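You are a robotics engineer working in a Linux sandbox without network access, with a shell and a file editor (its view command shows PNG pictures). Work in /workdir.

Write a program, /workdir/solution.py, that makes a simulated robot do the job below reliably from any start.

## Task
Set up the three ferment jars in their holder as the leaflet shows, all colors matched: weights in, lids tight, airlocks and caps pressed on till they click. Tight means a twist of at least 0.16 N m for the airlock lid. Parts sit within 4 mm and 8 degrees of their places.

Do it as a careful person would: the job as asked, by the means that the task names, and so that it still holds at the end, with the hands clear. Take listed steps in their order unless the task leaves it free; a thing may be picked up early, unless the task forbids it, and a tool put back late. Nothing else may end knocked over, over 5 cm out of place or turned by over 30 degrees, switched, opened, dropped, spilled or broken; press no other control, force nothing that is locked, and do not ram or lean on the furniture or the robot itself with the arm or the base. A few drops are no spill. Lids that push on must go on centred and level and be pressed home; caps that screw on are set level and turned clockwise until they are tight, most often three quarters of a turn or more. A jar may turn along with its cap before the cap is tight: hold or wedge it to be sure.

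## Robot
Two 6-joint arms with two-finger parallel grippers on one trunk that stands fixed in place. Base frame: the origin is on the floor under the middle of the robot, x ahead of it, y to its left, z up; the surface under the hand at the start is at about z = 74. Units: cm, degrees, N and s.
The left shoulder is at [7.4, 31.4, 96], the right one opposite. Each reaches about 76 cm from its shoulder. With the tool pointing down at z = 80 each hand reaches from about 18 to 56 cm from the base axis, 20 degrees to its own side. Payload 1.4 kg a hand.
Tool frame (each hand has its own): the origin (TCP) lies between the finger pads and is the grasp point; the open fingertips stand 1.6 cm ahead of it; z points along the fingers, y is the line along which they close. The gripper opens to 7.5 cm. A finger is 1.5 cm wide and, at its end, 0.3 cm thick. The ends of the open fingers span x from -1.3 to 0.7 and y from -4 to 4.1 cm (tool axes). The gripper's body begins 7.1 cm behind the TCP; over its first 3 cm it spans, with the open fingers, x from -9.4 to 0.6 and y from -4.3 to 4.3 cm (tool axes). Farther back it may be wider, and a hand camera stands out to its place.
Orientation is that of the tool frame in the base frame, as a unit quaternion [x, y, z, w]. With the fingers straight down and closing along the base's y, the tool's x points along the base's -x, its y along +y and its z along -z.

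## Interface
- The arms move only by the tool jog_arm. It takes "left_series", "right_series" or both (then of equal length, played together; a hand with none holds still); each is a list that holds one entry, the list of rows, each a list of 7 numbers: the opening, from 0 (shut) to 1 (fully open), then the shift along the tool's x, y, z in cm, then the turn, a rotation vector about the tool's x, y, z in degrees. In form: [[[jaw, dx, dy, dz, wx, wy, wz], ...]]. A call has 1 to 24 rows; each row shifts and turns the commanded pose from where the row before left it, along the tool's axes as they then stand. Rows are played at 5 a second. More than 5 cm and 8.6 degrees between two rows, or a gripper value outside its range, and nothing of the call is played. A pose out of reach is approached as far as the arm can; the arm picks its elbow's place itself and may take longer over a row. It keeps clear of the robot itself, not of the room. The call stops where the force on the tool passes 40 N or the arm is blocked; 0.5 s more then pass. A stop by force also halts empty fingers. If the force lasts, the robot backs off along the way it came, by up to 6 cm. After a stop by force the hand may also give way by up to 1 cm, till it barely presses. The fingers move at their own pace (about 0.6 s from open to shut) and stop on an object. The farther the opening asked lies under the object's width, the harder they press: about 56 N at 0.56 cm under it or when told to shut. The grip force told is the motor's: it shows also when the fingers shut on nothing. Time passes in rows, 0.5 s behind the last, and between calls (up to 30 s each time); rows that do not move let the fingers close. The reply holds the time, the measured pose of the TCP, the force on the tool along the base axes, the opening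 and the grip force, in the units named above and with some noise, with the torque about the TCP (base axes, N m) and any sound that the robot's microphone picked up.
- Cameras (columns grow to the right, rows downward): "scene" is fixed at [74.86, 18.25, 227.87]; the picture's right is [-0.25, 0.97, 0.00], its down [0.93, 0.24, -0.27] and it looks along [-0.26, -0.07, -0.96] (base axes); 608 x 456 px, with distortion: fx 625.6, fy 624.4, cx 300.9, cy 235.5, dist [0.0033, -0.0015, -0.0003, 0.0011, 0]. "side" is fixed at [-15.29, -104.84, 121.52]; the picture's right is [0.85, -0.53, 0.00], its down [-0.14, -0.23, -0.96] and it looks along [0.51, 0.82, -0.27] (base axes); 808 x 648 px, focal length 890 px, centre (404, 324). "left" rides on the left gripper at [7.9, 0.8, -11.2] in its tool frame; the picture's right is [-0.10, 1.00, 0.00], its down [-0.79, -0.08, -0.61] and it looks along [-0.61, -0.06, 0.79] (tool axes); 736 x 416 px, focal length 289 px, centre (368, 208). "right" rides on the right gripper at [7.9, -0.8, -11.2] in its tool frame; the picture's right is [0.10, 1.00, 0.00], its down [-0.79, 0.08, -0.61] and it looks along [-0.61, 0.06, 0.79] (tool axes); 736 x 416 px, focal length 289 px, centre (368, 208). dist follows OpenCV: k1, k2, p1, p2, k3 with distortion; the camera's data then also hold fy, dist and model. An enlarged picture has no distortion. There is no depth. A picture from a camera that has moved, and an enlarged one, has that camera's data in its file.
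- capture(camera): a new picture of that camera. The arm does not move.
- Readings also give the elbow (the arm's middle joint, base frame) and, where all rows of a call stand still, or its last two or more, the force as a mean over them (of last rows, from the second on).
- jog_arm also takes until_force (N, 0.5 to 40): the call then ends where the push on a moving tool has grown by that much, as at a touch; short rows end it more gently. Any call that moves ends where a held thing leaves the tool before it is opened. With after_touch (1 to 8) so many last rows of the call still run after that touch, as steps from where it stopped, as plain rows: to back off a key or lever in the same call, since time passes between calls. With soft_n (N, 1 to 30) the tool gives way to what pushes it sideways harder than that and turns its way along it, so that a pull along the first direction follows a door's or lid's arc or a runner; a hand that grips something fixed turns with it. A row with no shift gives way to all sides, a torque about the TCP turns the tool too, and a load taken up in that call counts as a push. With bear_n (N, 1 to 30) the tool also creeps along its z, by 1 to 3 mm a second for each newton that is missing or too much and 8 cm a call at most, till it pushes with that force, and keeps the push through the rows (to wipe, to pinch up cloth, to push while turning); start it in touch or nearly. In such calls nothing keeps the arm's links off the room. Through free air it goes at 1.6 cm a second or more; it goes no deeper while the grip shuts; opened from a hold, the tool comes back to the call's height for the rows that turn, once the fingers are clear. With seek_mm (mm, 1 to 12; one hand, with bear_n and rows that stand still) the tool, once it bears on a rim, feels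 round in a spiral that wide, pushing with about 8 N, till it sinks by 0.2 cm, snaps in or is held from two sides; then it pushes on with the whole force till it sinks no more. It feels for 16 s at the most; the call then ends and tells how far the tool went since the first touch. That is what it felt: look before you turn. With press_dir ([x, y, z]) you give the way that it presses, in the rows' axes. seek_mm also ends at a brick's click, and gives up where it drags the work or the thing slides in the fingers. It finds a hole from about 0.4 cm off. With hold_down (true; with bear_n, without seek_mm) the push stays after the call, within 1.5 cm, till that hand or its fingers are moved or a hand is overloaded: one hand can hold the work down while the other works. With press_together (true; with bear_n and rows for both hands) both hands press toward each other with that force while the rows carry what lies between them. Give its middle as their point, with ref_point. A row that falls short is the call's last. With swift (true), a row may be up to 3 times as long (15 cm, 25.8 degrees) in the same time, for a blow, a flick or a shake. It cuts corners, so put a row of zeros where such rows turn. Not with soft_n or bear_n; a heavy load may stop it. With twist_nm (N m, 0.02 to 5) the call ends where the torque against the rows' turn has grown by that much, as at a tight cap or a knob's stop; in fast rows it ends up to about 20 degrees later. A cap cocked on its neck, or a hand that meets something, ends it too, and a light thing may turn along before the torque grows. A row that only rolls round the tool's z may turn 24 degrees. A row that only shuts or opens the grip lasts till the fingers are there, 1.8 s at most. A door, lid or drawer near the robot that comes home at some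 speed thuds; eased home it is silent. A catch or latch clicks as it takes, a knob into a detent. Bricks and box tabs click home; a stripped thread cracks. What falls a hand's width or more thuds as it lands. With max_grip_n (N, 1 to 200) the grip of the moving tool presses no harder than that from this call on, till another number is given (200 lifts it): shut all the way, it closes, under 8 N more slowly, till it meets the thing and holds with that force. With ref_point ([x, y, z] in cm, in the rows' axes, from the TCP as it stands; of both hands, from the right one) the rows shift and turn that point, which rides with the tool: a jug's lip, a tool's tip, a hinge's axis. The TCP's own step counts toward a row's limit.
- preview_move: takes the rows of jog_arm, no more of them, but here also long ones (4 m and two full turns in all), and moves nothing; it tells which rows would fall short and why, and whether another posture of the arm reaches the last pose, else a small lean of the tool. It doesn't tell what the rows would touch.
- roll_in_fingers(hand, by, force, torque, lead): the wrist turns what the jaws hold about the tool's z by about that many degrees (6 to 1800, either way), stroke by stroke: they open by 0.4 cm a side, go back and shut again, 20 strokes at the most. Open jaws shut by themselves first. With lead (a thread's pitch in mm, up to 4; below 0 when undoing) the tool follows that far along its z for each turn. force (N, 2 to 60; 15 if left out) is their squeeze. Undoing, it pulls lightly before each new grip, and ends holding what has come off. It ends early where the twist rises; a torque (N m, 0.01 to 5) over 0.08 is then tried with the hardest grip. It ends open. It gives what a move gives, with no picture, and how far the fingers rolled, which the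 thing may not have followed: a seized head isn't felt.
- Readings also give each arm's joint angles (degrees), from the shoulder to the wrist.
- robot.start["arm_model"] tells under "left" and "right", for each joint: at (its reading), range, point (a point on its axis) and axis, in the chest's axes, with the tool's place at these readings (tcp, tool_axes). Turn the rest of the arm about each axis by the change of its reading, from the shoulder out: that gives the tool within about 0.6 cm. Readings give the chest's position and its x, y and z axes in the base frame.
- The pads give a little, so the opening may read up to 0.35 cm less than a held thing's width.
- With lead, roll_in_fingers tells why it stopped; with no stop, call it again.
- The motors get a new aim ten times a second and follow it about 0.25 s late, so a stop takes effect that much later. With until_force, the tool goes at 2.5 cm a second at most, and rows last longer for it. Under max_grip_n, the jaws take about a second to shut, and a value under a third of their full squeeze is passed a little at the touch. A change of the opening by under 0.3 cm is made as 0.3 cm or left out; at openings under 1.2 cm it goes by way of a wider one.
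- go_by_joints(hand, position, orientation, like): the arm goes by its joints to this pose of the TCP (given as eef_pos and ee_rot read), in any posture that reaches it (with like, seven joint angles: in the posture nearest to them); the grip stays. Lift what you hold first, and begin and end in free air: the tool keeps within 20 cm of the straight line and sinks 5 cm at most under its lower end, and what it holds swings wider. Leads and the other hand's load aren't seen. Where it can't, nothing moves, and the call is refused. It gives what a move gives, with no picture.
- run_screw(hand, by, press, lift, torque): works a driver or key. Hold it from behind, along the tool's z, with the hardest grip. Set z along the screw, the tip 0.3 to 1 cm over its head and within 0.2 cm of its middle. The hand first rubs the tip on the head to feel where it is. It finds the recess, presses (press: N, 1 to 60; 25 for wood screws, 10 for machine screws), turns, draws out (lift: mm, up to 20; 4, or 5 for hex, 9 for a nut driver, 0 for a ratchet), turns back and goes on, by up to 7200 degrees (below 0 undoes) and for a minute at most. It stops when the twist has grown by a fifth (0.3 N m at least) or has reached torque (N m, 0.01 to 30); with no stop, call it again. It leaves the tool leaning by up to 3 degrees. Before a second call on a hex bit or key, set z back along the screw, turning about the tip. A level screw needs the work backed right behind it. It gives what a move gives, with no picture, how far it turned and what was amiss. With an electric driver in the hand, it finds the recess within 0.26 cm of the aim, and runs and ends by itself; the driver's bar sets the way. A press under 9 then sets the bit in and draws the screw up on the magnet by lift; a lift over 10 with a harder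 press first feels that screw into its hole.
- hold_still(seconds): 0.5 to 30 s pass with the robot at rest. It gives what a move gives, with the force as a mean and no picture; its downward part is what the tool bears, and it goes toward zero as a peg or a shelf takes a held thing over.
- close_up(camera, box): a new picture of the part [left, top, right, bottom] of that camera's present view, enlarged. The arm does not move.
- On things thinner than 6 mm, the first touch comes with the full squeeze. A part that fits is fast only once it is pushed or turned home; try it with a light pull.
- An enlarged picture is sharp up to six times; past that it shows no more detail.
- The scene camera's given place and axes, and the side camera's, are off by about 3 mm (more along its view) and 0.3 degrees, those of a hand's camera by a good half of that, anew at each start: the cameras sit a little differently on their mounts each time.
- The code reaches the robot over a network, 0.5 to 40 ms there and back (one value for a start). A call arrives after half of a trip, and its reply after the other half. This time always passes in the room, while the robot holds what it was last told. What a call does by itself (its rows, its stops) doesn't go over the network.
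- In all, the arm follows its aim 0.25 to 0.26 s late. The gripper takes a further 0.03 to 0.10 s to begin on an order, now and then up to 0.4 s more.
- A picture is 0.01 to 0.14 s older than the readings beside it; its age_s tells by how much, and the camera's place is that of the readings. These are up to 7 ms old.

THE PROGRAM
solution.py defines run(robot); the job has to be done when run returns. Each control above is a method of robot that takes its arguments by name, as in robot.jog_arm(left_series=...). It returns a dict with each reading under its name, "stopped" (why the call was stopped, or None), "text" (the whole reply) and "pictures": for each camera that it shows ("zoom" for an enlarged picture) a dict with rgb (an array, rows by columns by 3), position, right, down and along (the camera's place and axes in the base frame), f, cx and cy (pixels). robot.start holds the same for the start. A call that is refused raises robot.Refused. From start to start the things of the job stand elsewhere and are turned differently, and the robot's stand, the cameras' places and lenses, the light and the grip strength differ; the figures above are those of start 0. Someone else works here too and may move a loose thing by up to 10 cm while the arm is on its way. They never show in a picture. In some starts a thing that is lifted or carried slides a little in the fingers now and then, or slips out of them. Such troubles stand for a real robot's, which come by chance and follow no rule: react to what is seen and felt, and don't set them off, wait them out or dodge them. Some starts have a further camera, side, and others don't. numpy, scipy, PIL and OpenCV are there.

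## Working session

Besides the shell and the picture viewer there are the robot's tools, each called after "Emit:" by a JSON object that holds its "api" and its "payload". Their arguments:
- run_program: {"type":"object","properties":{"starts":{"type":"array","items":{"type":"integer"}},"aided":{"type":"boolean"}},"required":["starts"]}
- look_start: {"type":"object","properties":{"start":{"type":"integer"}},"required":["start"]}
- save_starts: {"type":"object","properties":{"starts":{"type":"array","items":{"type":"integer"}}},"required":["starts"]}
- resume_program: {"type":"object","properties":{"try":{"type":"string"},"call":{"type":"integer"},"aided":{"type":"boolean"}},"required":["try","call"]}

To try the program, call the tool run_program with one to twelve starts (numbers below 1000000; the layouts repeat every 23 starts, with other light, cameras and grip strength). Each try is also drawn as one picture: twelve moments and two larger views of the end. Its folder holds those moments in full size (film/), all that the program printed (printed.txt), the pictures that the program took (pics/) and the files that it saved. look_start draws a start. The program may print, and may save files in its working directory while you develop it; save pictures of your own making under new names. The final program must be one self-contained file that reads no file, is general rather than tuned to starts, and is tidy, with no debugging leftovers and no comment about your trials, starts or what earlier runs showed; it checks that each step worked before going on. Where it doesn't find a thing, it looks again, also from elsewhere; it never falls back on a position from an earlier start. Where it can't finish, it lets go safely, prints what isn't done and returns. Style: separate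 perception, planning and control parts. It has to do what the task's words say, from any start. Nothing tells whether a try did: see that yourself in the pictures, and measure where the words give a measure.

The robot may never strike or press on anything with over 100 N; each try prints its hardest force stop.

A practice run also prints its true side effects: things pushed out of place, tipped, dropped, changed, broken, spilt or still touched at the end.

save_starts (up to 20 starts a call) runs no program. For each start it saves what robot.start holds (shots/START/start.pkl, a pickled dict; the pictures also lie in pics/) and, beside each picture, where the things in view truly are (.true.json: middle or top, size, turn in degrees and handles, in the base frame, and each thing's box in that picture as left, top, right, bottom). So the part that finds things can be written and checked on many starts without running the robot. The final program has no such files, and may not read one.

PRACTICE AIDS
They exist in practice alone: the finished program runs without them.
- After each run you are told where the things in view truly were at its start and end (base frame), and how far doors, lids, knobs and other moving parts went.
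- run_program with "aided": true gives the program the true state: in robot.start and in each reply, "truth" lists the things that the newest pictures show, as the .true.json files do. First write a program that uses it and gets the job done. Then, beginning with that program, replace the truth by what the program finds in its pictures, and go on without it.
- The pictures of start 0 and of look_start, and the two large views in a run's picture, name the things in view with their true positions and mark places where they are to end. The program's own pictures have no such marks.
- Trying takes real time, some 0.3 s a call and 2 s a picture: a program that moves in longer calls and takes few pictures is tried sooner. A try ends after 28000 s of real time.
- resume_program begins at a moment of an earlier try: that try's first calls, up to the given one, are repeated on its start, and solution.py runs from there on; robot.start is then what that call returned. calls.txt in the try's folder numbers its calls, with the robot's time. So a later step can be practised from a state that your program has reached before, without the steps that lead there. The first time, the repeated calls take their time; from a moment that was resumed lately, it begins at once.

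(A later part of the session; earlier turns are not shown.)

```bash
cd /workdir && cat replay.py; cat exp_full.py; cat devkit.py | head -150; cat resume.json
```

```text
"""Offline replay of a survey from a run's pictures."""
import sys; sys.path.insert(0,'/workdir')
import glob, json, pickle, os, time
import lib
from lib import *
from PIL import Image
np.set_printoptions(precision=2,suppress=True,linewidth=200)
def picture(f):
    d={k:(np.array(v) if isinstance(v,list) else v) for k,v in json.load(open(f[:-4]+'.json')).items()}
    d['rgb']=np.array(Image.open(f).convert('RGB')); return d
class R: pass
def fresh(run):
    r=R(); r.start=pickle.load(open('/workdir/shots/0/start.pkl','rb')); r.start['pictures']=dict(r.start['pictures'])
    r.start['pictures']['scene']=picture(f'/workdir/runs/{run}/pics/000_scene.png')
    return Job(r)
def shots_of(job,run,first=1,count=9):
    fs=[f for f in sorted(glob.glob(f'/workdir/runs/{run}/pics/*.png'),key=lambda f:int(os.path.basename(f).split('_')[0])) if int(os.path.basename(f).split('_')[0])>=first][:count]
    shots=[]
    for f in fs:
        p=picture(f)
        for a in job.arms: a.q=a.joints_for(polar_pose(a,*PARKING)); a.width=0.5
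        if 'zoom' in f: cam=job.eyes.scene
        else:
            cam=job.arms['right' in f]; cam.q=cam.chain.inverse(View(p).camera@inv(cam.mount))
        shots.append(Shot(cam,p,job.arms))
    return shots
from devkit import *
NAMES={'jar':'ferment jar','weight':'pickling weight','lid':'airlock lid','airlock':'airlock','cap':'airlock cap','holder':'jar holder'}
def tru(thing,T=None):
    at=apply(thing.T if T is None else T,thing.shape.middle)
    c=[t for _,ts in reversed(G.get('recent',[])) for t in ts if t['name']==NAMES[thing.kind] or (thing.kind=='jar' and t['name'].endswith('ferment jar'))]
    return min(c,key=lambda t:round(np.linalg.norm(np.array(t['centre'])-at))) if c else None
def versus(w,part,seat):
    d=apply(part.T,part.shape.middle)-apply(seat,part.shape.middle)
    s='est %s lean %.1f'%(d,angle_between(part.T[:3,2],seat[:3,2])/DEG)
    b=w.below(part); p,q=tru(part),tru(b)
    if p and q:
        B=pose(np.array(q['centre'])-b.shape.middle,rot(UP*heading(b.T[:3,0])))
        if b.kind=='holder': B[:3,:3]=rot(UP*(heading(b.T[:3,0])+wrap(q['yaw']*DEG-heading(b.T[:3,0]),np.pi/2)))
        s+=' TRUE %s tilt %s/%s'%(np.array(p['centre'])-apply(w.seat(part,B),part.shape.middle),p['tilt'],q['tilt'])
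    return s
def err(part):
    p=tru(part) if part.local is not None else None
    return 'est-true %s tilt %.0f/%s'%(apply(part.T,part.shape.middle)-p['centre'],angle_between(part.T[:3,2],UP)/DEG,p['tilt']) if p else ''
traced(Skills,'lower',lambda s,r,arm,goal:'h=%.2f lateral %s F %s'%(r,(arm.T[:2,3]-goal[:2,3]),arm.reply[arm.name+'_ft_force']))
traced(Skills,'shut',lambda s,r,arm,part,grip,sq:'%s w %.2f grip %s %s'%(part,arm.width,arm.reply[arm.name+'_grip_force'],err(part)))
def cf(s,r,arm,part,goal):
    return '%s shift %s miss %s turn %.1f q %s'%(part,apply(r,PINCH)-apply(goal,PINCH),apply(arm.T,PINCH)-apply(r,PINCH),np.linalg.norm(difference(r,arm.T)[3:])/DEG,np.round(arm.q/DEG))
traced(Skills,'centre_fingers',cf)
traced(Skills,'line_up',lambda s,r,arm,slide:versus(s.world,arm.held,r))
traced(Skills,'twist',lambda s,r,arm,c,arc,step,tq:'%.0f of %.0f stiff %s tq %s F %s w %.2f'%(r[0]/DEG,arc/DEG,r[1],arm.reply[arm.name+'_ft_torque'],arm.reply[arm.name+'_ft_force'],arm.width))
traced(Arm,'push',lambda s,r,f:'%.0f clicks %d F %s w %.2f at %s'%(f,s.clicks,s.reply[s.name+'_ft_force'],s.width,s.T[:3,3]))
traced(Skills,'post_spotter',lambda s,r,arm,part:s.spotter and s.spotter.name)
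_mis=lib.misfit
def misfit_(T,seat):
    r=_mis(T,seat); f=sys._getframe(1)
    if f.f_code.co_name=='confirm':
        part=f.f_locals['part']; old=part.T; part.T=T; log('   confirm',part,versus(f.f_locals['self'].world,part,seat)); part.T=old
    return r
lib.misfit=misfit_
def announce(cls,name,show):
    f=getattr(cls,name)
    def g(self,*a,**k):
        log(show(self,*a,**k)); return f(self,*a,**k)
    setattr(cls,name,g)
announce(Skills,'take_hold',lambda s,arm,part,grip,goal,sq:'HOLD %s %s h%.1f t%.0f at %s'%(part,arm.name,grip.height,grip.tilt,part.T[:3,3]))
announce(Skills,'set_down',lambda s,arm,spot:'SETDOWN %s'%spot[:3,3])
announce(Job,'survey',lambda s,p:'SURVEY missing %s'%[str(t) for t in s.world.missing()][:4])
_fit=Job.persist
def fit_(self,step,part):
    G['on']=True
    if step.__name__=='advance': checkpoint(self,str(part))
    _fit(self,step,part)
Job.persist=fit_
def pr(*a): log('PRINT',*a); print(*a)
lib.print=pr
def run(robot):
    job,resumed=begin(robot)
    try: job.work()
    except Trouble as t: pr('Giving up',t)
    except Exception: log(traceback.format_exc()); raise
    finally: job.finish()
_ex=Eyes.examine
def ex(self,shots,part,guess):
    t=tru(part) if part.local is not None else None; before=err(part)
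    pickle.dump((self,shots,part,[ts for _,ts in G.get('recent',[])],guess),open('ex_%d.pkl'%G['calls'],'wb'))
    _ex(self,shots,part,guess); log('EXAMINED',part,[s.camera.name for s in shots],'before',before,'after',err(part) if part.local is not None else 'LOST')
Eyes.examine=ex
"""Dev harness: logging of looks, checkpoints, truth."""
import sys, os, pickle, json, time, traceback
sys.path.insert(0,'/workdir')
import lib
from lib import *
np.set_printoptions(precision=2,suppress=True,linewidth=200)
G=dict(robot=None,calls=0,truth={},n=0,clock=0.0,reply=None,all=[])
LOG=open('dev.txt','a',buffering=1) if os.path.basename(os.getcwd())[0].isdigit() else sys.stdout
def log(*a): print('[%d %.0fs]'%(G['calls'],G['clock']),*a,file=LOG)
class Proxy:
    def __getattr__(self,name):
        if name.startswith('__'): raise AttributeError(name)
        f=getattr(G['robot'],name)
        if not callable(f) or isinstance(f,type): return f
        def call(**k):
            r=f(**k); G['calls']+=1; G['clock']=r.get('clock',G['clock']); G['reply']=r
            if r.get('truth'):
                G['last']=r['truth']; G['recent']=[x for x in G.get('recent',[]) if x[0]>=G['calls']-1]+[(G['calls'],r['truth'])]
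            odd={x:str(r[x])[:110] for x in r if r[x] is not None and not x.startswith(('left_','right_','chest')) and x not in ('text','clock','pictures','truth','taken') and 'joints allow' not in x and 'head pan' not in x and 'times; it' not in x and 'stops so far' not in x}
            if odd: log('ODD',name,odd)
            return r
        return call
def sname(sh):
    for k,v in SHAPES.items():
        if v is sh: return k
    return float(2*np.abs(sh.hulls[0].points[:,1]).min())
_search=lib.search_pose
def search(views,shape,mean,information,*a,**k):
    fit=_search(views,shape,mean,information,*a,**k)
    caller=sys._getframe(1).f_code.co_name
    if caller=='measure' or (caller=='fit_board' and G.get('on')):
        tag=sys._getframe(2 if caller=='measure' else 3).f_code.co_name; G['n']+=1
        members=[(sname(s),T) for s,T in shape.members] if isinstance(shape,Group) else [(sname(shape),np.eye(4))]
        pickle.dump(dict(n=G['n'],call=G['calls'],tag=tag,views=[dict(png=cv2.imencode('.jpg',v.rgb,[cv2.IMWRITE_JPEG_QUALITY,97])[1],focal=v.focal,centre=v.centre,camera=v.camera,blockers=[(sname(s),T) for s,T in v.blockers]) for v in views],
            members=members,mean=mean,information=information,T=fit.T,score=fit.score,truth=G.get('last')),open('looks.pkl','ab'))
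        d=difference(fit.T,mean); mid=SHAPES[members[0][0]].middle
        log('   look',G['n'],tag,members[0][0],'x%d'%len(views),'score %.2f len %.0f surp %.1f'%(fit.score,fit.length,fit.surprise),apply(fit.T,mid)-apply(mean,mid),np.round(d[3:]/DEG,1))
    return fit
lib.search_pose=search
def traced(cls,name,show=None):
    f=getattr(cls,name)
    def g(self,*a,**k):
        r=f(self,*a,**k)
        log('  ',name,show(self,r,*a,**k) if show else r); return r
    setattr(cls,name,g)
def checkpoint(job,name):
    pickle.dump((job,G['calls']),open(f'ck_{G["calls"]}.pkl','wb')); log('CHECKPOINT',name)
def begin(robot):
    G['robot']=robot
    if robot.start.get('clock',1)>0:
        import glob
        cfg=json.load(open('/workdir/resume.json')); s=os.getcwd().split('start')[-1]
        job,G['calls']=pickle.load(open(cfg[s],'rb')); G['on']=True
        return job,True
    return Job(Proxy()),False

def true(name,near):
    c=[t for t in G.get('last') or [] if name==t['name'] or (name=='jar' and 'ferment jar' in t['name'])]
    if not c: return None
    t=min(c,key=lambda t:np.linalg.norm(np.array(t['centre'][:2])-near[:2]))
    return '%s yaw %s tilt %s z %s'%(t['centre'],t['yaw'],t['tilt'],t['foot_top_z'])
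START=int(os.getcwd().split('start')[-1]) if 'start' in os.getcwd() else -1
{"27":"/workdir/runs/017_start27/ck_300.pkl"}
```

```bash
cd /workdir && python - <<'E'
from PIL import Image
import glob
d='runs/037_start215/pics/'
names=['348_right','371_right','372_zoom','373_zoom','374_zoom','378_right']
ims=[Image.open(d+n+'.png').convert('RGB') for n in names]
W,H=740,460
M=Image.new('RGB',(W*2,H*3))
from PIL import ImageDraw
for i,(n,im) in enumerate(zip(names,ims)):
    im=im.rotate(180)
    im.thumbnail((W,H)); M.paste(im,((i%2)*W,(i//2)*H)); ImageDraw.Draw(M).text(((i%2)*W+4,(i//2)*H+4),n,fill='yellow')
M.save('tmp/a.png')
E
```

```text
(no output)
```

View /workdir/tmp/a.png

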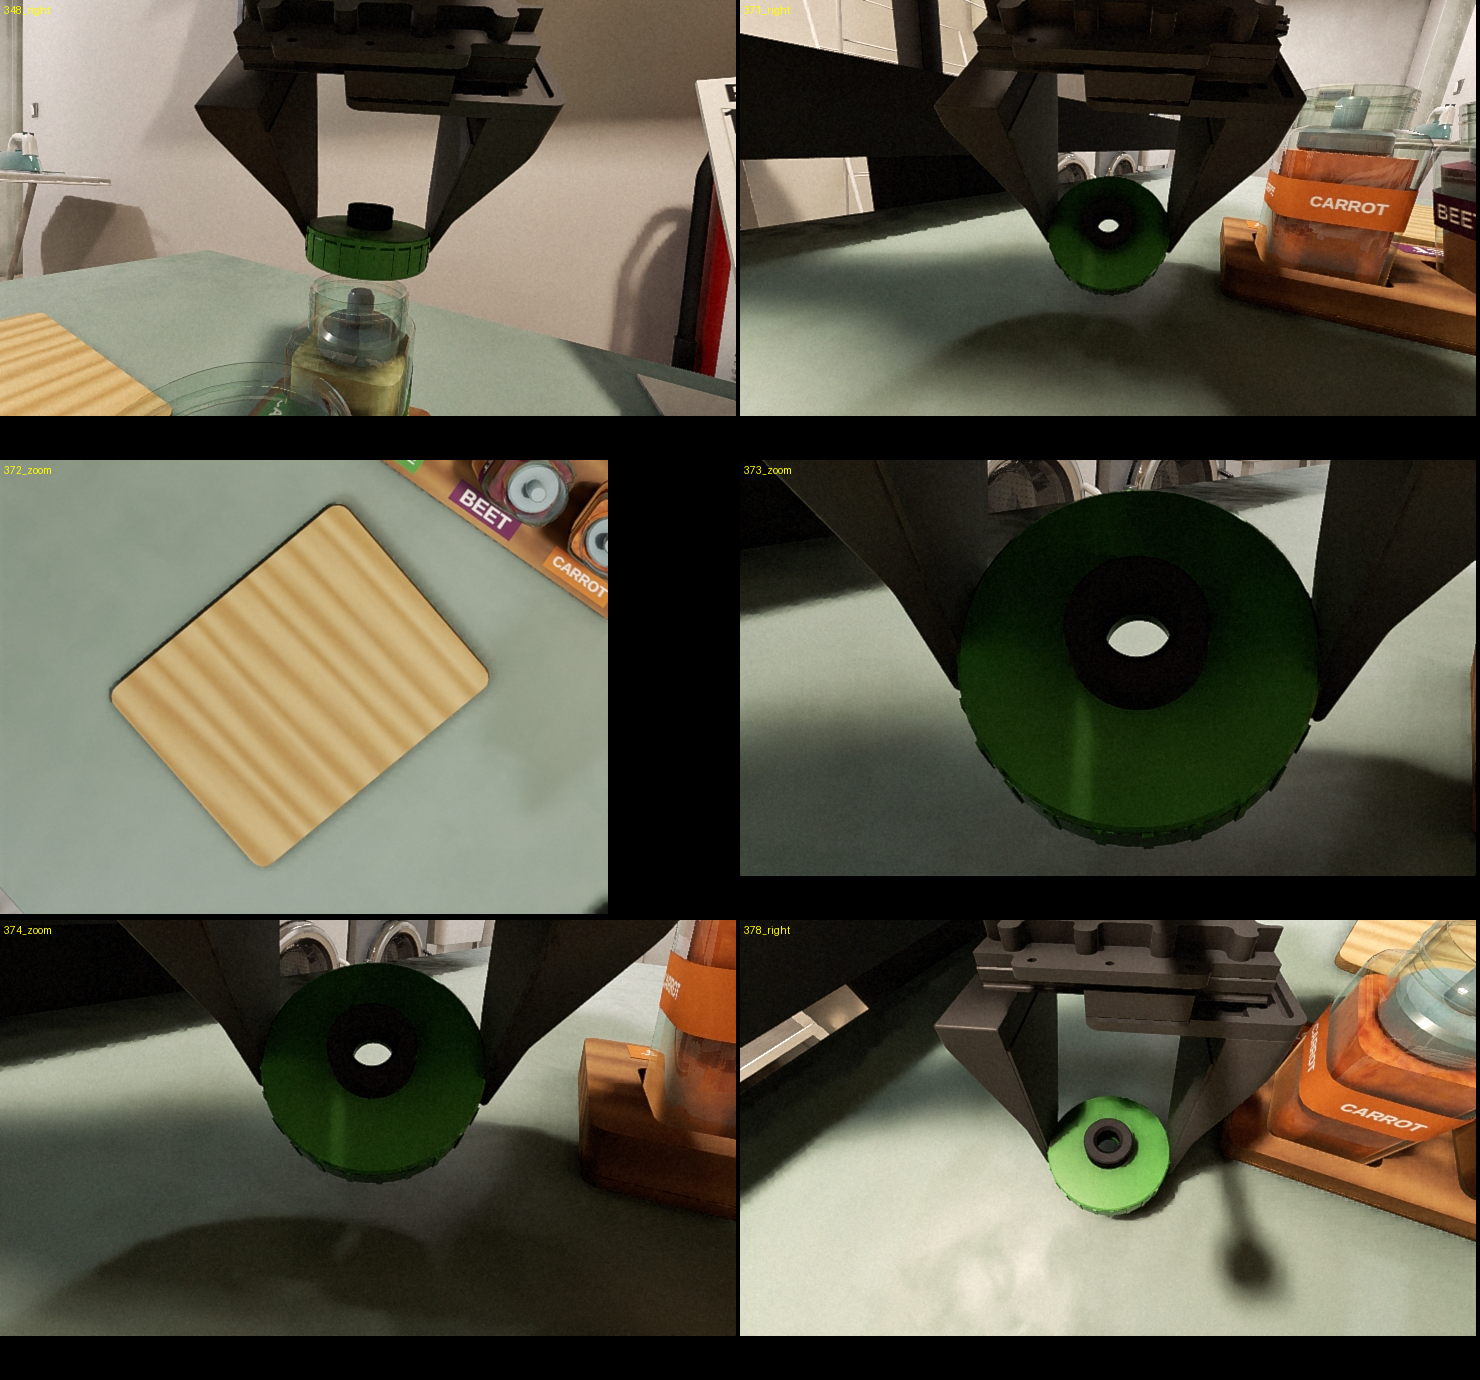

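```bash
cd /workdir && cat src/f_plan.py
```

```text
# ======================================================================================
# Planning: kinematics, clearance and routes
# ======================================================================================

class Chain:
    """The kinematics of one arm as its readings have it. Joint angles may come in batches."""

    USEFUL = ([-180, -180, 22, -180, 25, -180], [180, 180, 165, 180, 155, 180])     # keeps clear of singular postures

    def __init__(self, model, chest):
        real = [i for i, (low, high) in enumerate(model['range']) if high > low]
        self.real = real
        self.low, self.high = np.radians(np.clip(np.array(model['range'])[real].T, *self.USEFUL))
        self.points = np.array(model['point'])[real] + chest
        self.axes = unit(np.array(model['axis'])[real])
        u, _, vt = np.linalg.svd(np.array(model['tool_axes']).T)
        self.tool = pose(np.array(model['tcp']) + chest, u @ vt)
        self.tool, self.points, axes = self.frames(-np.radians(model['at'])[real])
        self.axes, self.tool[:3, :3] = np.round(axes), np.round(self.tool[:3, :3])
        self.wrist = np.array([self.points[5, 0], self.points[0, 1], self.points[5, 2]])
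        self.points[4:] = self.wrist

    def frames(self, q):
        """The tool's pose, and a point and the axis of each joint."""
        q = np.asarray(q, float)
        T = np.broadcast_to(np.eye(4), q.shape[:-1] + (4, 4))
        points, axes = [], []
        for i, (point, axis) in enumerate(zip(self.points, self.axes)):
            points.append(T[..., :3, :3] @ point + T[..., :3, 3])
            axes.append(T[..., :3, :3] @ axis)
            K, angle = np.cross(np.eye(3), axis), q[..., i, None, None]
            turn = np.zeros_like(T) + np.eye(4)
            turn[..., :3, :3] += np.sin(angle) * K + (1 - np.cos(angle)) * K @ K
            turn[..., :3, 3] = point - turn[..., :3, :3] @ point
            T = T @ turn
        return T @ self.tool, np.stack(points, -2), np.stack(axes, -2)

    def forward(self, q):
        return self.frames(q)[0]

    def outline(self, q):
        """Some points on the hand, and some along each link from the base on."""
        T, joints, _ = self.frames(q)
        links = np.linspace(joints[..., :4, :], joints[..., 1:5, :], 6, axis=-2)
        hand = HAND_POINTS.sparse @ np.swapaxes(T[..., :3, :3], -1, -2) + T[..., None, :3, 3]
        return hand, links.reshape(*joints.shape[:-2], -1, 3)

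    def wrists(self, poses):
        """For each pose of the tool, that of the wrist's bracket: z along it, x towards the motor that stands out."""
        centre = poses[:, :3, :3] @ apply(inv(self.tool), self.wrist) + poses[:, :3, 3]
        side, z = unit(np.cross(centre - self.points[0], UP)), poses[:, :3, 2]
        along = unit(z - side * (z * side).sum(1, keepdims=True))
        wrists = poses.copy()
        wrists[:, :3] = np.stack([np.cross(side, along), side, along, centre], -1)
        return wrists

    def jacobian(self, q, point=None):
        T, points, axes = self.frames(q)
        return np.c_[np.cross(axes, (T[:3, 3] if point is None else point) - points), axes].T

    def inverse(self, T):
        """The joint angles with the elbow up; not-a-number where the arm is too short."""
        base, shoulder, elbow, forearm = self.points[:4]
        wrist = T[..., :3, :3] @ apply(inv(self.tool), self.wrist) + T[..., :3, 3] - base
        bearing = np.arctan2(wrist[..., 1], wrist[..., 0])
        z = T[..., :3, 2]
        ahead = z[..., 0] * np.cos(bearing) + z[..., 1] * np.sin(bearing)
        aside = z[..., 1] * np.cos(bearing) - z[..., 0] * np.sin(bearing)
        pitch = np.arctan2(ahead, z[..., 2]) % (2 * np.pi)

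        def flat(v):
            return v[2] + 1j * v[0]

        goal = (wrist[..., 2] + 1j * np.hypot(wrist[..., 0], wrist[..., 1]) - flat(shoulder - base)
                - flat(self.wrist - forearm) * np.exp(1j * pitch))
        upper, lower = flat(elbow - shoulder), flat(forearm - elbow)
        cosine = (np.abs(goal) ** 2 - abs(upper) ** 2 - abs(lower) ** 2) / (2 * abs(upper * lower))
        with np.errstate(invalid='ignore'):
            bend = np.arccos(cosine) - np.angle(lower / upper)
            lean = np.angle(goal / (upper + lower * np.exp(1j * bend)))
        q = np.stack([bearing * self.axes[0, 2], lean, bend, pitch - lean - bend,
                      np.arccos(np.clip(aside * self.tool[1, 2], -1, 1)), 0 * bearing], -1)
        rest = np.swapaxes(self.forward(q)[..., :3, :3], -1, -2) @ T[..., :3, :3]
        q[..., 5] = np.arctan2(rest[..., 1, 0], rest[..., 0, 0]) * (self.axes[5] @ self.tool[:3, 2])
        return q

    def strain(self, q):
        """How awkward a posture is: 0 at ease, growing near the joints' ends and the arm's full stretch."""
        room = np.minimum(q - self.low, self.high - q) / DEG
        comfort = np.array([20, 20, 45, 12, 35, 25])
        with np.errstate(invalid='ignore'):
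            cost = (np.maximum(0, 1 - room / comfort) ** 2 * [1, 1, 3, 1, 1, 1]).sum(-1)
            return np.where((room > 1.5).all(-1), cost, np.inf)


def hand_rotation(yaw, tilt, lean=0.0):
    """Fingers down with the camera behind them; tilt swings them ahead, lean to their left (radians)."""
    return rot(UP * yaw) @ rot((lean, 0, 0)) @ rot((0, -tilt, 0)) @ np.diag([-1.0, 1, -1])


class HandPoints:
    """Points all over the hand in its tool frame, to measure its clearance."""

    def __init__(self):
        hulls = gripper_shape(0).hulls
        finger = np.vstack([surface_points(hulls[2], 0.7), hulls[2].points, surface_points(hulls[3], 1.5)])
        self.fingers = np.vstack([finger, finger * (1, -1, 1)])
        self.sides = np.repeat([[0, 0.5, 0], [0, -0.5, 0]], len(finger), axis=0)
        camera = Convex(box((6.7, -2.1, -13.2), (9.7, 2.1, -10.2)))
        stick = Convex(box((-1.5, -1.2, -12.2), (6.7, 1.2, -11.2)))
        wrist = box((-7.5, -3, -27), (-1.5, 3, -23.5))
        self.body = np.vstack([surface_points(hulls[4], 2.0), surface_points(hulls[5], 3.0),
                               surface_points(camera, 1.3), surface_points(stick, 2.0), wrist])
        wide = self.at(7.5)
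        self.sparse = wide[np.unique(np.round(wide / 4) @ (1, 1e3, 1e6), return_index=True)[1]]

    def fingers_at(self, width):
        return self.fingers + self.sides * width

    def at(self, width):
        return np.vstack([self.fingers_at(width), self.body])


HAND_POINTS = HandPoints()
WRIST_POINTS = np.vstack(
    [outline(x, radius, count=10)[:, ::-1] for x, radius in ((3.5, 3.1), (6.3, 3.1), (9.2, 3.1), (9.2, 1.2))]
    + [outline(y, 4, count=10)[:, [0, 2, 1]] - 7.4 * UP for y in (-3, 0, 3)] + [box((4, -2, -6), (6, 2, -4))])
SIGHT_LINE = np.linspace((7, 0, -10), (1.5, 0, -1.5), 8)       # from the hand's camera towards the fingertips
PLATFORM = Shape()      # what the arms stand on, with the room that the robot keeps round it
PLATFORM.solid(box((-15, -49, 60), (19.3, 49, 92.8)))


def room_to_robot(arm, q, other):
    """For each posture, the room to the other arm and to its own upper arm, beyond what the robot insists on."""
    def gap(a, b):
        return np.linalg.norm(a[..., :, None, :] - b[..., None, :, :], axis=-1).min((-1, -2))

    (hand, links), (other_hand, other_links) = arm.chain.outline(q), other.chain.outline(other.q)
    return np.min([gap(hand, other_hand) - 6.5, gap(hand, other_links) - 8, gap(links, other_hand) - 8,
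                   gap(links, other_links) - 10, gap(hand, links[..., :12, :]) - 8.5], axis=0)


def clearance(poses, points, things, table=True):
    """For each pose, the least distance (up to 2) from the points, carried at that pose, to the things."""
    world = poses[:, :3, :3] @ points.T + poses[:, :3, 3:]
    low, high = world.min(2), world.max(2)
    least = np.minimum(2.0, low[:, 2] - TABLE if table else np.full(len(poses), 2.0))
    for shape, T in [(PLATFORM, np.eye(4))] + [(thing.shape, thing.T) for thing in things]:
        corners = apply(T, shape.corners)
        first, last = corners.min(0) - 2, corners.max(0) + 2
        near = np.flatnonzero(((low < last) & (high > first)).all(1))
        if len(near):
            rows, columns = np.nonzero(((world[near] > first[:, None]) & (world[near] < last[:, None])).all(1))
            local = apply(inv(T), world[near[rows], :, columns])
            np.minimum.at(least, near[rows], np.min([hull.distance(local) for hull in shape.hulls], axis=0))
    return least


def arm_clearance(arm, poses, points, things):
    """The same for points on the hand together with the wrist behind it."""
    return np.minimum(clearance(poses, points, things), clearance(arm.chain.wrists(poses), WRIST_POINTS, things))


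def straight(A, B, step=1.0, turn=5 * DEG):
    """Poses from A (left out) to B along a straight line."""
    d = difference(B, A)
    count = int(max(np.linalg.norm(d[:3]) / step, np.linalg.norm(d[3:]) / turn) - 1e-6) + 1
    return np.array([stepped(A, d * k / count) for k in range(1, count + 1)])


def within_reach(arm, poses):
    """Joint angles for these poses; those out of reach are drawn in, or tilted where the wrist's range ends."""
    poses = poses.copy()
    for _ in range(60):
        joints = arm.joints_for(poses)
        short = ~(joints[:, 2] > arm.chain.low[2])
        if not short.any():
            break
        poses[short, :3, 3] -= 0.7 * unit((poses[short, :3, 3] - arm.chain.points[0]) * (1, 1, 0))
    return np.clip(joints, arm.chain.low + 1.5 * DEG, arm.chain.high - 1.5 * DEG)


def plan_route(arm, other, goal, points, things):
    """Joint angles that lead up, across and down to the goal: as low, and as little drawn in, as is clear."""
    start, end = arm.T, arm.joints_for(goal)
    if not np.isfinite(arm.chain.strain(end)):
        return None
    count = int(max(np.abs(end - arm.q).max() / (5 * DEG), np.linalg.norm(goal[:3, 3] - start[:3, 3]) / 1.5)) + 2
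    across = arm.pose_at(np.linspace(arm.q, end, count))

    def room(joints):
        return np.minimum(arm_clearance(arm, arm.pose_at(joints), points, [*things, other]),
                          room_to_robot(arm, joints, other) + 1.6)

    allowed = room(np.array([arm.q, end]))
    best = (-np.inf, None)
    heights = np.r_[0, np.arange(min(start[2, 3], goal[2, 3]) + 1.5, 108, 1.5)]
    radial = (across[:, :3, 3] - arm.chain.points[0]) * (1, 1, 0)
    for reach, height in [(99, height) for height in heights] + list(itertools.product((34, 28, 23, 19), heights[::2])):
        raised = moved(across, np.maximum(0, height - across[:, 2:3, 3]) * UP)
        drawn = moved(raised, np.minimum(0, reach - np.linalg.norm(radial, axis=1))[:, None] * unit(radial))
        legs = [straight(start, raised[0], 1.5), straight(raised[0], drawn[0], 1.5), drawn[1:],
                straight(drawn[-1], raised[-1], 1.5), straight(raised[-1], goal, 1.5)]
        joints = within_reach(arm, np.concatenate(legs))
        away = np.linalg.norm(arm.pose_at(joints)[:, None, :3, 3] - [start[:3, 3], goal[:3, 3]], axis=2)
        needed = np.minimum(1.6, (allowed - 0.25 + 0.15 * np.maximum(away - 4, 0)).min(1))
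        spare = (room(joints) - needed).min()
        best = max(best, (spare, joints), key=first)
        if spare >= 0:
            break
    return best[1] if best[0] > -0.8 else None


PARKING = (48, 27, 99, 0)


def polar_pose(arm, outward, reach, height, tilt):
    """A hand pose by its bearing from the shoulder (degrees towards the arm's own side), reach, height and tilt."""
    shoulder = arm.chain.points[0] * (1, 1, 0)
    bearing = np.sign(shoulder[1]) * outward * DEG
    return pose(shoulder + reach * level(bearing) + height * UP, hand_rotation(bearing, tilt * DEG))
```

```bash
cd /workdir && cat src/c_vision.py; sed -n 1,140p src/b_shapes.py; grep -n "def gripper_shape" -A32 src/b_shapes.py
```

```text
# ======================================================================================
# Perception: pictures and the fit of a shape to their edges
# ======================================================================================

class View:
    """A picture with its camera. blockers lists (shape, pose) of what may hide things in it."""

    def __init__(self, picture, camera=None, blockers=()):
        self.rgb = picture['rgb']
        self.size = self.rgb.shape[1::-1]
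        self.focal = np.array([picture['f'], picture.get('fy', picture['f'])], float)
        self.centre = np.array([picture['cx'], picture['cy']], float) - 0.5
        if camera is None:
            u, _, vt = np.linalg.svd(np.column_stack([picture[k] for k in ('right', 'down', 'along')]))
            camera = pose(picture['position'], u @ vt)
        self.camera = camera
        self.blockers = list(blockers)

    @property
    def eye(self):
        return self.camera[:3, 3]

    def depth(self, points):
        return (points - self.eye) @ self.camera[:3, 2]

    def project(self, points):
        R = self.camera[:3, :3]
        x, y, z = R.T @ np.reshape(points, (-1, 3)).T - (self.eye @ R)[:, None]
        z = np.maximum(z, 0.1)
        pixels = np.stack([x / z * self.focal[0] + self.centre[0], y / z * self.focal[1] + self.centre[1]], -1)
        return pixels.reshape(np.shape(points)[:-1] + (2,))

    def rays(self, pixels):
        flat = (np.asarray(pixels, float) - self.centre) / self.focal
        return unit(np.concatenate([flat, np.ones_like(flat[..., :1])], -1) @ self.camera[:3, :3].T)

    def scale(self, point):
        """Pixels per cm at that point."""
        return self.focal[0] / max(self.depth(point), 1.0)

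    def shows(self, points, border=2, margin=0.15):
        pixels = self.project(points)
        seen = ((pixels > border) & (pixels < np.array(self.size) - 1 - border)).all(-1) & (self.depth(points) > 2)
        rays = unit(points - self.eye)
        for shape, T in self.blockers:
            towards = T[:3, 3] - self.eye
            if ((rays @ towards) ** 2 > towards @ towards - (shape.reach + 0.5) ** 2).any():
                seen &= ~shape.hides(-towards @ T[:3, :3], (points - T[:3, 3]) @ T[:3, :3], margin)
        return seen

    @functools.lru_cache(14)
    def features(self, blur):
        """Brightness and two colour ratios, all logarithmic, so that shade changes only the first."""
        logs = cv2.log(cv2.GaussianBlur(self.rgb.astype(np.float32), (0, 0), blur) + 18)
        return cv2.transform(logs, np.array([[0.2, 0.2, 0.2], [1.6, -1.6, 0], [0, 1.2, -1.2]]))


def sample(image, pixels):
    pixels = pixels.astype(np.float32)
    return cv2.remap(image, pixels[..., 0], pixels[..., 1], cv2.INTER_LINEAR, borderMode=cv2.BORDER_REPLICATE)


def seen_edges(view, shape, T, spacing):
    """The visible edge points of a shape, with their pixels, normals in the picture and weights."""
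    points, tangents, weights = shape.edges(apply(inv(T), view.eye), spacing)
    points, tangents = apply(T, points), tangents @ T[:3, :3].T
    seen = view.shows(points)
    points, tangents, weights = points[seen], tangents[seen], weights[seen]
    pixels = view.project(points)
    run = view.project(points + 0.01 * tangents) - pixels
    length = np.linalg.norm(run, axis=1) * 100 * view.depth(points) / view.focal[0]
    return points, pixels, unit(run) @ [[0, 1], [-1, 0]], weights * np.minimum(length, 1)


def edge_profiles(view, pixels, normals, reach, step):
    """How much of an edge there is along each normal, within reach steps of the pixel."""
    offsets = np.arange(-reach - 1, reach + 2) * step
    image = view.features(round(max(0.7, 0.7 * step), 1))
    line = pixels[:, None] + offsets[None, :, None] * normals[:, None]
    aside = (normals @ [[0, 1], [-1, 0]])[:, None] * 1.5 * step
    values = sum(sample(image, line + k * aside) for k in (-1, 0, 1)) / 3
    return offsets[1:-1], np.linalg.norm(values[:, 2:] - values[:, :-2], axis=-1)


def edge_peaks(offsets, strength):
    """The local maxima of the profiles: their exact offsets and a saturating measure of their height."""
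    before, here, after = strength[:, :-2], strength[:, 1:-1], strength[:, 2:]
    peak = (here >= before) & (here > after)
    shift = 0.5 * (before - after) / np.minimum(before - 2 * here + after, -1e-6)
    at = offsets[1:-1] + np.where(peak, shift, 0) * (offsets[1] - offsets[0])
    return at, peak * here ** 2 / (here ** 2 + 0.08 ** 2)


def pixel_jacobian(view, points, normals, centre):
    """How far each point moves along its normal for a small shift and turn about centre."""
    R = view.camera[:3, :3]
    local = (points - view.eye) @ R
    n = normals * view.focal / local[:, 2:]
    direction = np.c_[n, -(n * local[:, :2]).sum(1) / local[:, 2]] @ R.T
    return np.c_[direction, np.cross(points - centre, direction)]


def spread(shift, turn, axes=None):
    """The information matrix of a pose known to these standard deviations (cm, degrees) along axes."""
    axes = np.eye(3) if axes is None else axes
    frame = np.kron(np.eye(2), axes)
    deviation = np.r_[np.broadcast_to(shift, 3), np.broadcast_to(turn, 3) * DEG]
    return frame @ np.diag(deviation ** -2.0) @ frame.T


def surprise(T, mean, information):
    off = difference(T, mean)
    return off @ information @ off


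class Fit:
    """A fitted pose, what the picture alone tells of it, and how much of the outline was found."""

    def __init__(self, T, information=np.zeros((6, 6)), score=0.0, length=0.0, surprise=0.0):
        self.T, self.information, self.score, self.length, self.surprise = T, information, score, length, surprise
        self.merit = score - 0.004 * surprise


class EdgeMatch:
    """The edges that one picture has near those of a shape, looked for at a sharpness of width cm."""

    def __init__(self, view, shape, T, width, spacing):
        self.view, self.spacing = view, spacing
        points, self.pixels, self.normals, self.weights = seen_edges(view, shape, T, spacing)
        self.local = apply(inv(T), points)
        scale = view.scale(T[:3, 3])
        self.width = max(width * scale, 0.8)
        self.noise = max(self.width, 0.03 * scale) ** 2 * max(1.0, 1.0 / spacing)
        if len(points):
            step = max(0.64, 0.012 * scale, self.width / 3)
            reach = int(3 * self.width / step) + 2
            self.at, self.height = edge_peaks(*edge_profiles(view, self.pixels, self.normals, reach, step))

    def pull(self, T):
        """The information that these edges give on the pose, their pull on it, and the length of them found."""
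        points = apply(T, self.local)
        gaps = self.at - ((self.view.project(points) - self.pixels) * self.normals).sum(1)[:, None]
        match = self.height * np.exp(-0.5 * (gaps / self.width) ** 2)
        total = match.sum(1)
        J = pixel_jacobian(self.view, points, self.normals, T[:3, 3])
        weighted = J.T * self.weights * total / (total + 0.15) / self.noise
        gap = (match * gaps).sum(1) / (total + 1e-9)
        return weighted @ J, weighted @ gap, self.weights @ match.max(1) * self.spacing


def fit_pose(views, shape, start, information, mean=None, slack=0.3, spacing=0.2):
    """Moves the shape from start, by about slack cm at the most, till its edges lie on the pictures'."""
    T, mean = start, start if mean is None else mean
    finest = max(0.8 / max(view.scale(T[:3, 3]) for view in views), 0.015)
    count = int(np.clip(np.log(slack / finest) / np.log(1.6), 1, 8)) + 1
    for width in np.geomspace(max(slack, finest), finest, count):
        matches = [match for match in (EdgeMatch(view, shape, T, width, spacing) for view in views)
                   if len(match.local) >= 8]
        if not matches:
            return Fit(T)
        for _ in range(4):
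            measured, pull, found = (sum(terms) for terms in zip(*(match.pull(T) for match in matches)))
            T = stepped(T, np.linalg.solve(measured + information, pull + information @ difference(mean, T)))
    length = sum(match.weights.sum() for match in matches) * spacing
    return Fit(T, measured, found / length, length, surprise(T, mean, information))


def transport(offset):
    """Takes a small shift and turn about one point to the same motion about a point offset from it."""
    A = np.eye(6)
    A[:3, 3:] = np.cross(np.eye(3), offset).T
    return A


def search_pose(views, shape, mean, information, spacing=0.2, tries=3, count=1500):
    """Fits the shape from the most promising of many poses drawn from what is known of it."""
    draws = np.random.default_rng(0).normal(size=(count, 6)) @ np.linalg.cholesky(np.linalg.inv(information)).T
    draws = np.vstack([np.zeros(6), 1.3 * draws])
    turns = Rotation.from_rotvec(draws[:, 3:]).as_matrix().transpose(0, 2, 1)
    promise, shifts, slack = 0, [], 0
    for view in views:
        points, pixels, normals, weights = seen_edges(view, shape, mean, 2 * spacing)
        if len(points) < 8:
            continue
        pick = np.linspace(0, len(points) - 1, min(len(points), 60 + 100 // len(views))).astype(int)
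        at = view.project((points[pick] - mean[:3, 3]) @ turns + (mean[:3, 3] + draws[:, :3])[:, None])
        scale = view.scale(mean[:3, 3])
        shifts.append(((at - pixels[pick]) * normals[pick]).sum(-1) / scale)
        step = float(np.clip(shifts[-1].std() / 7, max(1 / scale, 0.05), max(1.5 / scale, 0.3)))
        image, across = view.features(round(0.8 * step * scale, 1)), normals[pick] * step * scale
        change = ((sample(image, at + across) - sample(image, at - across)) ** 2).sum(-1)
        promise = promise + change / (change + 0.15 ** 2) @ weights[pick] * len(points) / len(pick)
        slack = max(slack, 1.5 * step)
    if not shifts:
        return Fit(mean)
    shifts, starts = np.hstack(shifts), []
    for i in np.argsort(-promise)[:60]:
        if len(starts) < tries and all(np.abs(shifts[i] - shifts[j]).mean() > slack for j in starts):
            starts.append(i)
    fits = [fit_pose(views, shape, stepped(mean, draws[i]), information, mean, slack, spacing) for i in starts]
    return max(fits, key=lambda fit: fit.merit)


# ======================================================================================
# Shapes of the parts and of the gripper
# ======================================================================================

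def section(z, half, corner, normals):
    """Points of a rounded square (a circle if corner == half) that face these directions."""
    n = np.c_[np.cos(normals), np.sin(normals)]
    return np.c_[(half - corner) * np.sign(n) + corner * n, np.full(len(n), z)]


def outline(z, half, corner=None, count=48):
    angles = (np.arange(count) + 0.5) * 2 * np.pi / count
    return section(z, half, half if corner is None else corner, angles)


def rectangle(z, half_x, half_y, corner):
    points = outline(z, half_y, corner, 16)
    points[:, 0] += np.sign(points[:, 0]) * (half_x - half_y)
    return points


def box(low, high):
    return np.array(list(itertools.product(*zip(low, high))), float)


class Convex:
    """The convex hull of some points."""

    def __init__(self, points):
        self.points = np.asarray(points, float)
        planes = np.unique(ConvexHull(self.points).equations.round(5), axis=0)
        self.normals, self.offsets = planes[:, :3], planes[:, 3]
        self.centre = self.points.mean(0)
        self.radius = np.linalg.norm(self.points - self.centre, axis=1).max()

    def distance(self, points):
        """A lower bound of the distance from the hull, negative inside."""
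        return (self.normals @ points.T + self.offsets[:, None]).max(0)

    def hides(self, eye, points, margin):
        """Which points have the hull, grown by margin, between themselves and the eye."""
        rays, towards = points - eye, self.centre - eye
        hidden = (rays @ towards) ** 2 > (towards @ towards - (self.radius + 0.5) ** 2) * (rays * rays).sum(1)
        if hidden.any():
            start = self.normals @ eye + self.offsets - margin
            slope = self.normals @ rays[hidden].T + 1e-9
            t = -start[:, None] / slope
            hidden[hidden] = np.where(slope < 0, t, 0).max(0) < np.where(slope > 0, t, 1).min(0).clip(max=1)
        return hidden


def along_line(line, spacing, *more):
    """Rows of point and tangent, evenly spaced along a polyline, with more columns behind them."""
    steps = np.diff(line, axis=0)
    lengths = np.sqrt((steps * steps).sum(1))
    along = np.cumsum(lengths) - lengths
    count = max(1, int(lengths.sum() / spacing))
    at = (np.arange(count) + 0.5) * lengths.sum() / count
    index = np.searchsorted(along, at) - 1
    tangents = steps[index] / lengths[index, None]
    return np.column_stack([line[index] + tangents * (at - along[index])[:, None], tangents, np.tile(more, (count, 1))])


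class Shape:
    """A rigid body: the edges that a camera can see on it, and the room that it takes up."""

    def __init__(self):
        self.curves = []      # (closed polyline, weight, weight as an outline, slopes of the faces beside it)
        self.walls = []       # (lower rim, upper rim, normals, weight): they show as silhouettes
        self.opaque = []
        self.hulls = []
        self.paints = []      # (points, paint): convex regions of one colour
        self.cavity = None    # radius and depth of a hollow underside

    def extent(self):
        return np.vstack([hull.points for hull in self.hulls])

    def corners(self):
        return box(self.extent.min(0), self.extent.max(0))

    def radius(self):
        return np.abs(self.extent[:, :2]).max()

    def reach(self):
        return np.linalg.norm(self.extent, axis=1).max()

    def middle(self):
        return np.array([0, 0, self.extent[:, 2].max() / 2])

    def skin(self):
        return np.vstack([surface_points(hull, 0.45) for hull in self.hulls])

    def coat(self):
        """Points on the surfaces that bear the thing's own colour."""
        return np.vstack([surface_points(Convex(points), 0.6) for points, paint in self.paints if paint == 'own'])

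    def covers(self):
        """The convex regions whose colours could be taken for those of another thing."""
        return [hull.points for hull in self.opaque] if self.walls else [points for points, _ in self.paints]

    def curve(self, points, weight=1.0, as_outline=0.0, slopes=(0.0, 0.0)):
        self.curves.append((np.asarray(points, float), weight, max(weight, as_outline), *slopes))

    def solid(self, points, opaque=True):
        self.hulls.append(Convex(points))
        if opaque:
            self.opaque.append(self.hulls[-1])

    def loft(self, sections, weight=1.0, crease=0.3, opaque=True, paint=None):
        """Adds a convex stack of sections, each (z, half width[, corner radius]).

        weight tells how clearly its outline shows, crease the same for the rims inside the outline.
        """
        sections = [(s[0], s[1], s[-1]) for s in sections]
        rises = np.diff(np.array(sections)[:, :2], axis=0)
        slopes = np.r_[-np.pi / 2, np.arctan2(-rises[:, 1], rises[:, 0]), np.pi / 2]
        for i, (s, faint) in enumerate(zip(sections, np.broadcast_to(crease, len(sections)))):
            self.curve(outline(*s), faint, weight * opaque, slopes[i:i + 2])
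        angles = (np.arange(360) + 0.5) * DEG
        rims = [section(*s, angles) for s in sections]
        around = np.c_[-np.sin(angles), np.cos(angles), np.zeros(360)]
        self.walls += [(low, high, np.cross(around, high - low), weight) for low, high in zip(rims, rims[1:])]
        self.solid(np.vstack([outline(*s, count=24) for s in sections]), opaque)
        if paint:
            self.paints.append((self.hulls[-1].points, paint))

    def hollow(self, radius, depth):
        self.cavity = radius + 0.01, depth + 0.01
        self.curve(outline(0, radius))
        self.curve(outline(depth, radius))
287:def gripper_shape(width):
288-    """The hand in its tool frame, with the fingers that far apart."""
289-    shape = Shape()
290-    tip = [(0.7, 1.6, 0, 0.25), (-0.9, 1.6, 0, 0.25), (0.7, -2.0, 0.1, 0.9), (-4.5, -2.0, 0.1, 0.9)]
291-    root = tip[2:] + [(-9.6, -4.4, 0.2, 1.6), (-9.6, -5.6, 0.2, 2.3), (0.7, -5.6, 0.2, 2.4), (0.7, -7.1, 0.2, 2.4)]
292-    for side in (-1, 1):
293-        for piece in (tip, root):
294-            shape.solid([(x, side * (width / 2 + y), z) for x, z, *faces in piece for y in faces])
295-    shape.solid(box((-9.4, -4.3, -9.5), (0.7, 4.3, -6.4)))
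296-    shape.solid(box((-9.0, -2.9, -20.0), (-1.5, 2.9, -9.5)))
297-    return shape
298-
299-
300-def surface_points(hull, spacing):
301-    """Points all over a convex hull, about spacing apart."""
302-    points = []
303-    for a, b, c in hull.points[ConvexHull(hull.points).simplices]:
304-        n = int(max(np.linalg.norm(b - a), np.linalg.norm(c - a), np.linalg.norm(c - b)) / spacing * 2) + 1
305-        i, j = np.triu_indices(n + 1)
306-        points.append(a + np.outer(i, b - a) / n + np.outer(n - j, c - a) / n)
307-    points = np.vstack(points)
308-    points = points[np.argsort(-np.linalg.norm(points - hull.centre, axis=1))]
309-    return points[np.unique(np.round(points / spacing) @ (1, 1e3, 1e6), return_index=True)[1]]
```

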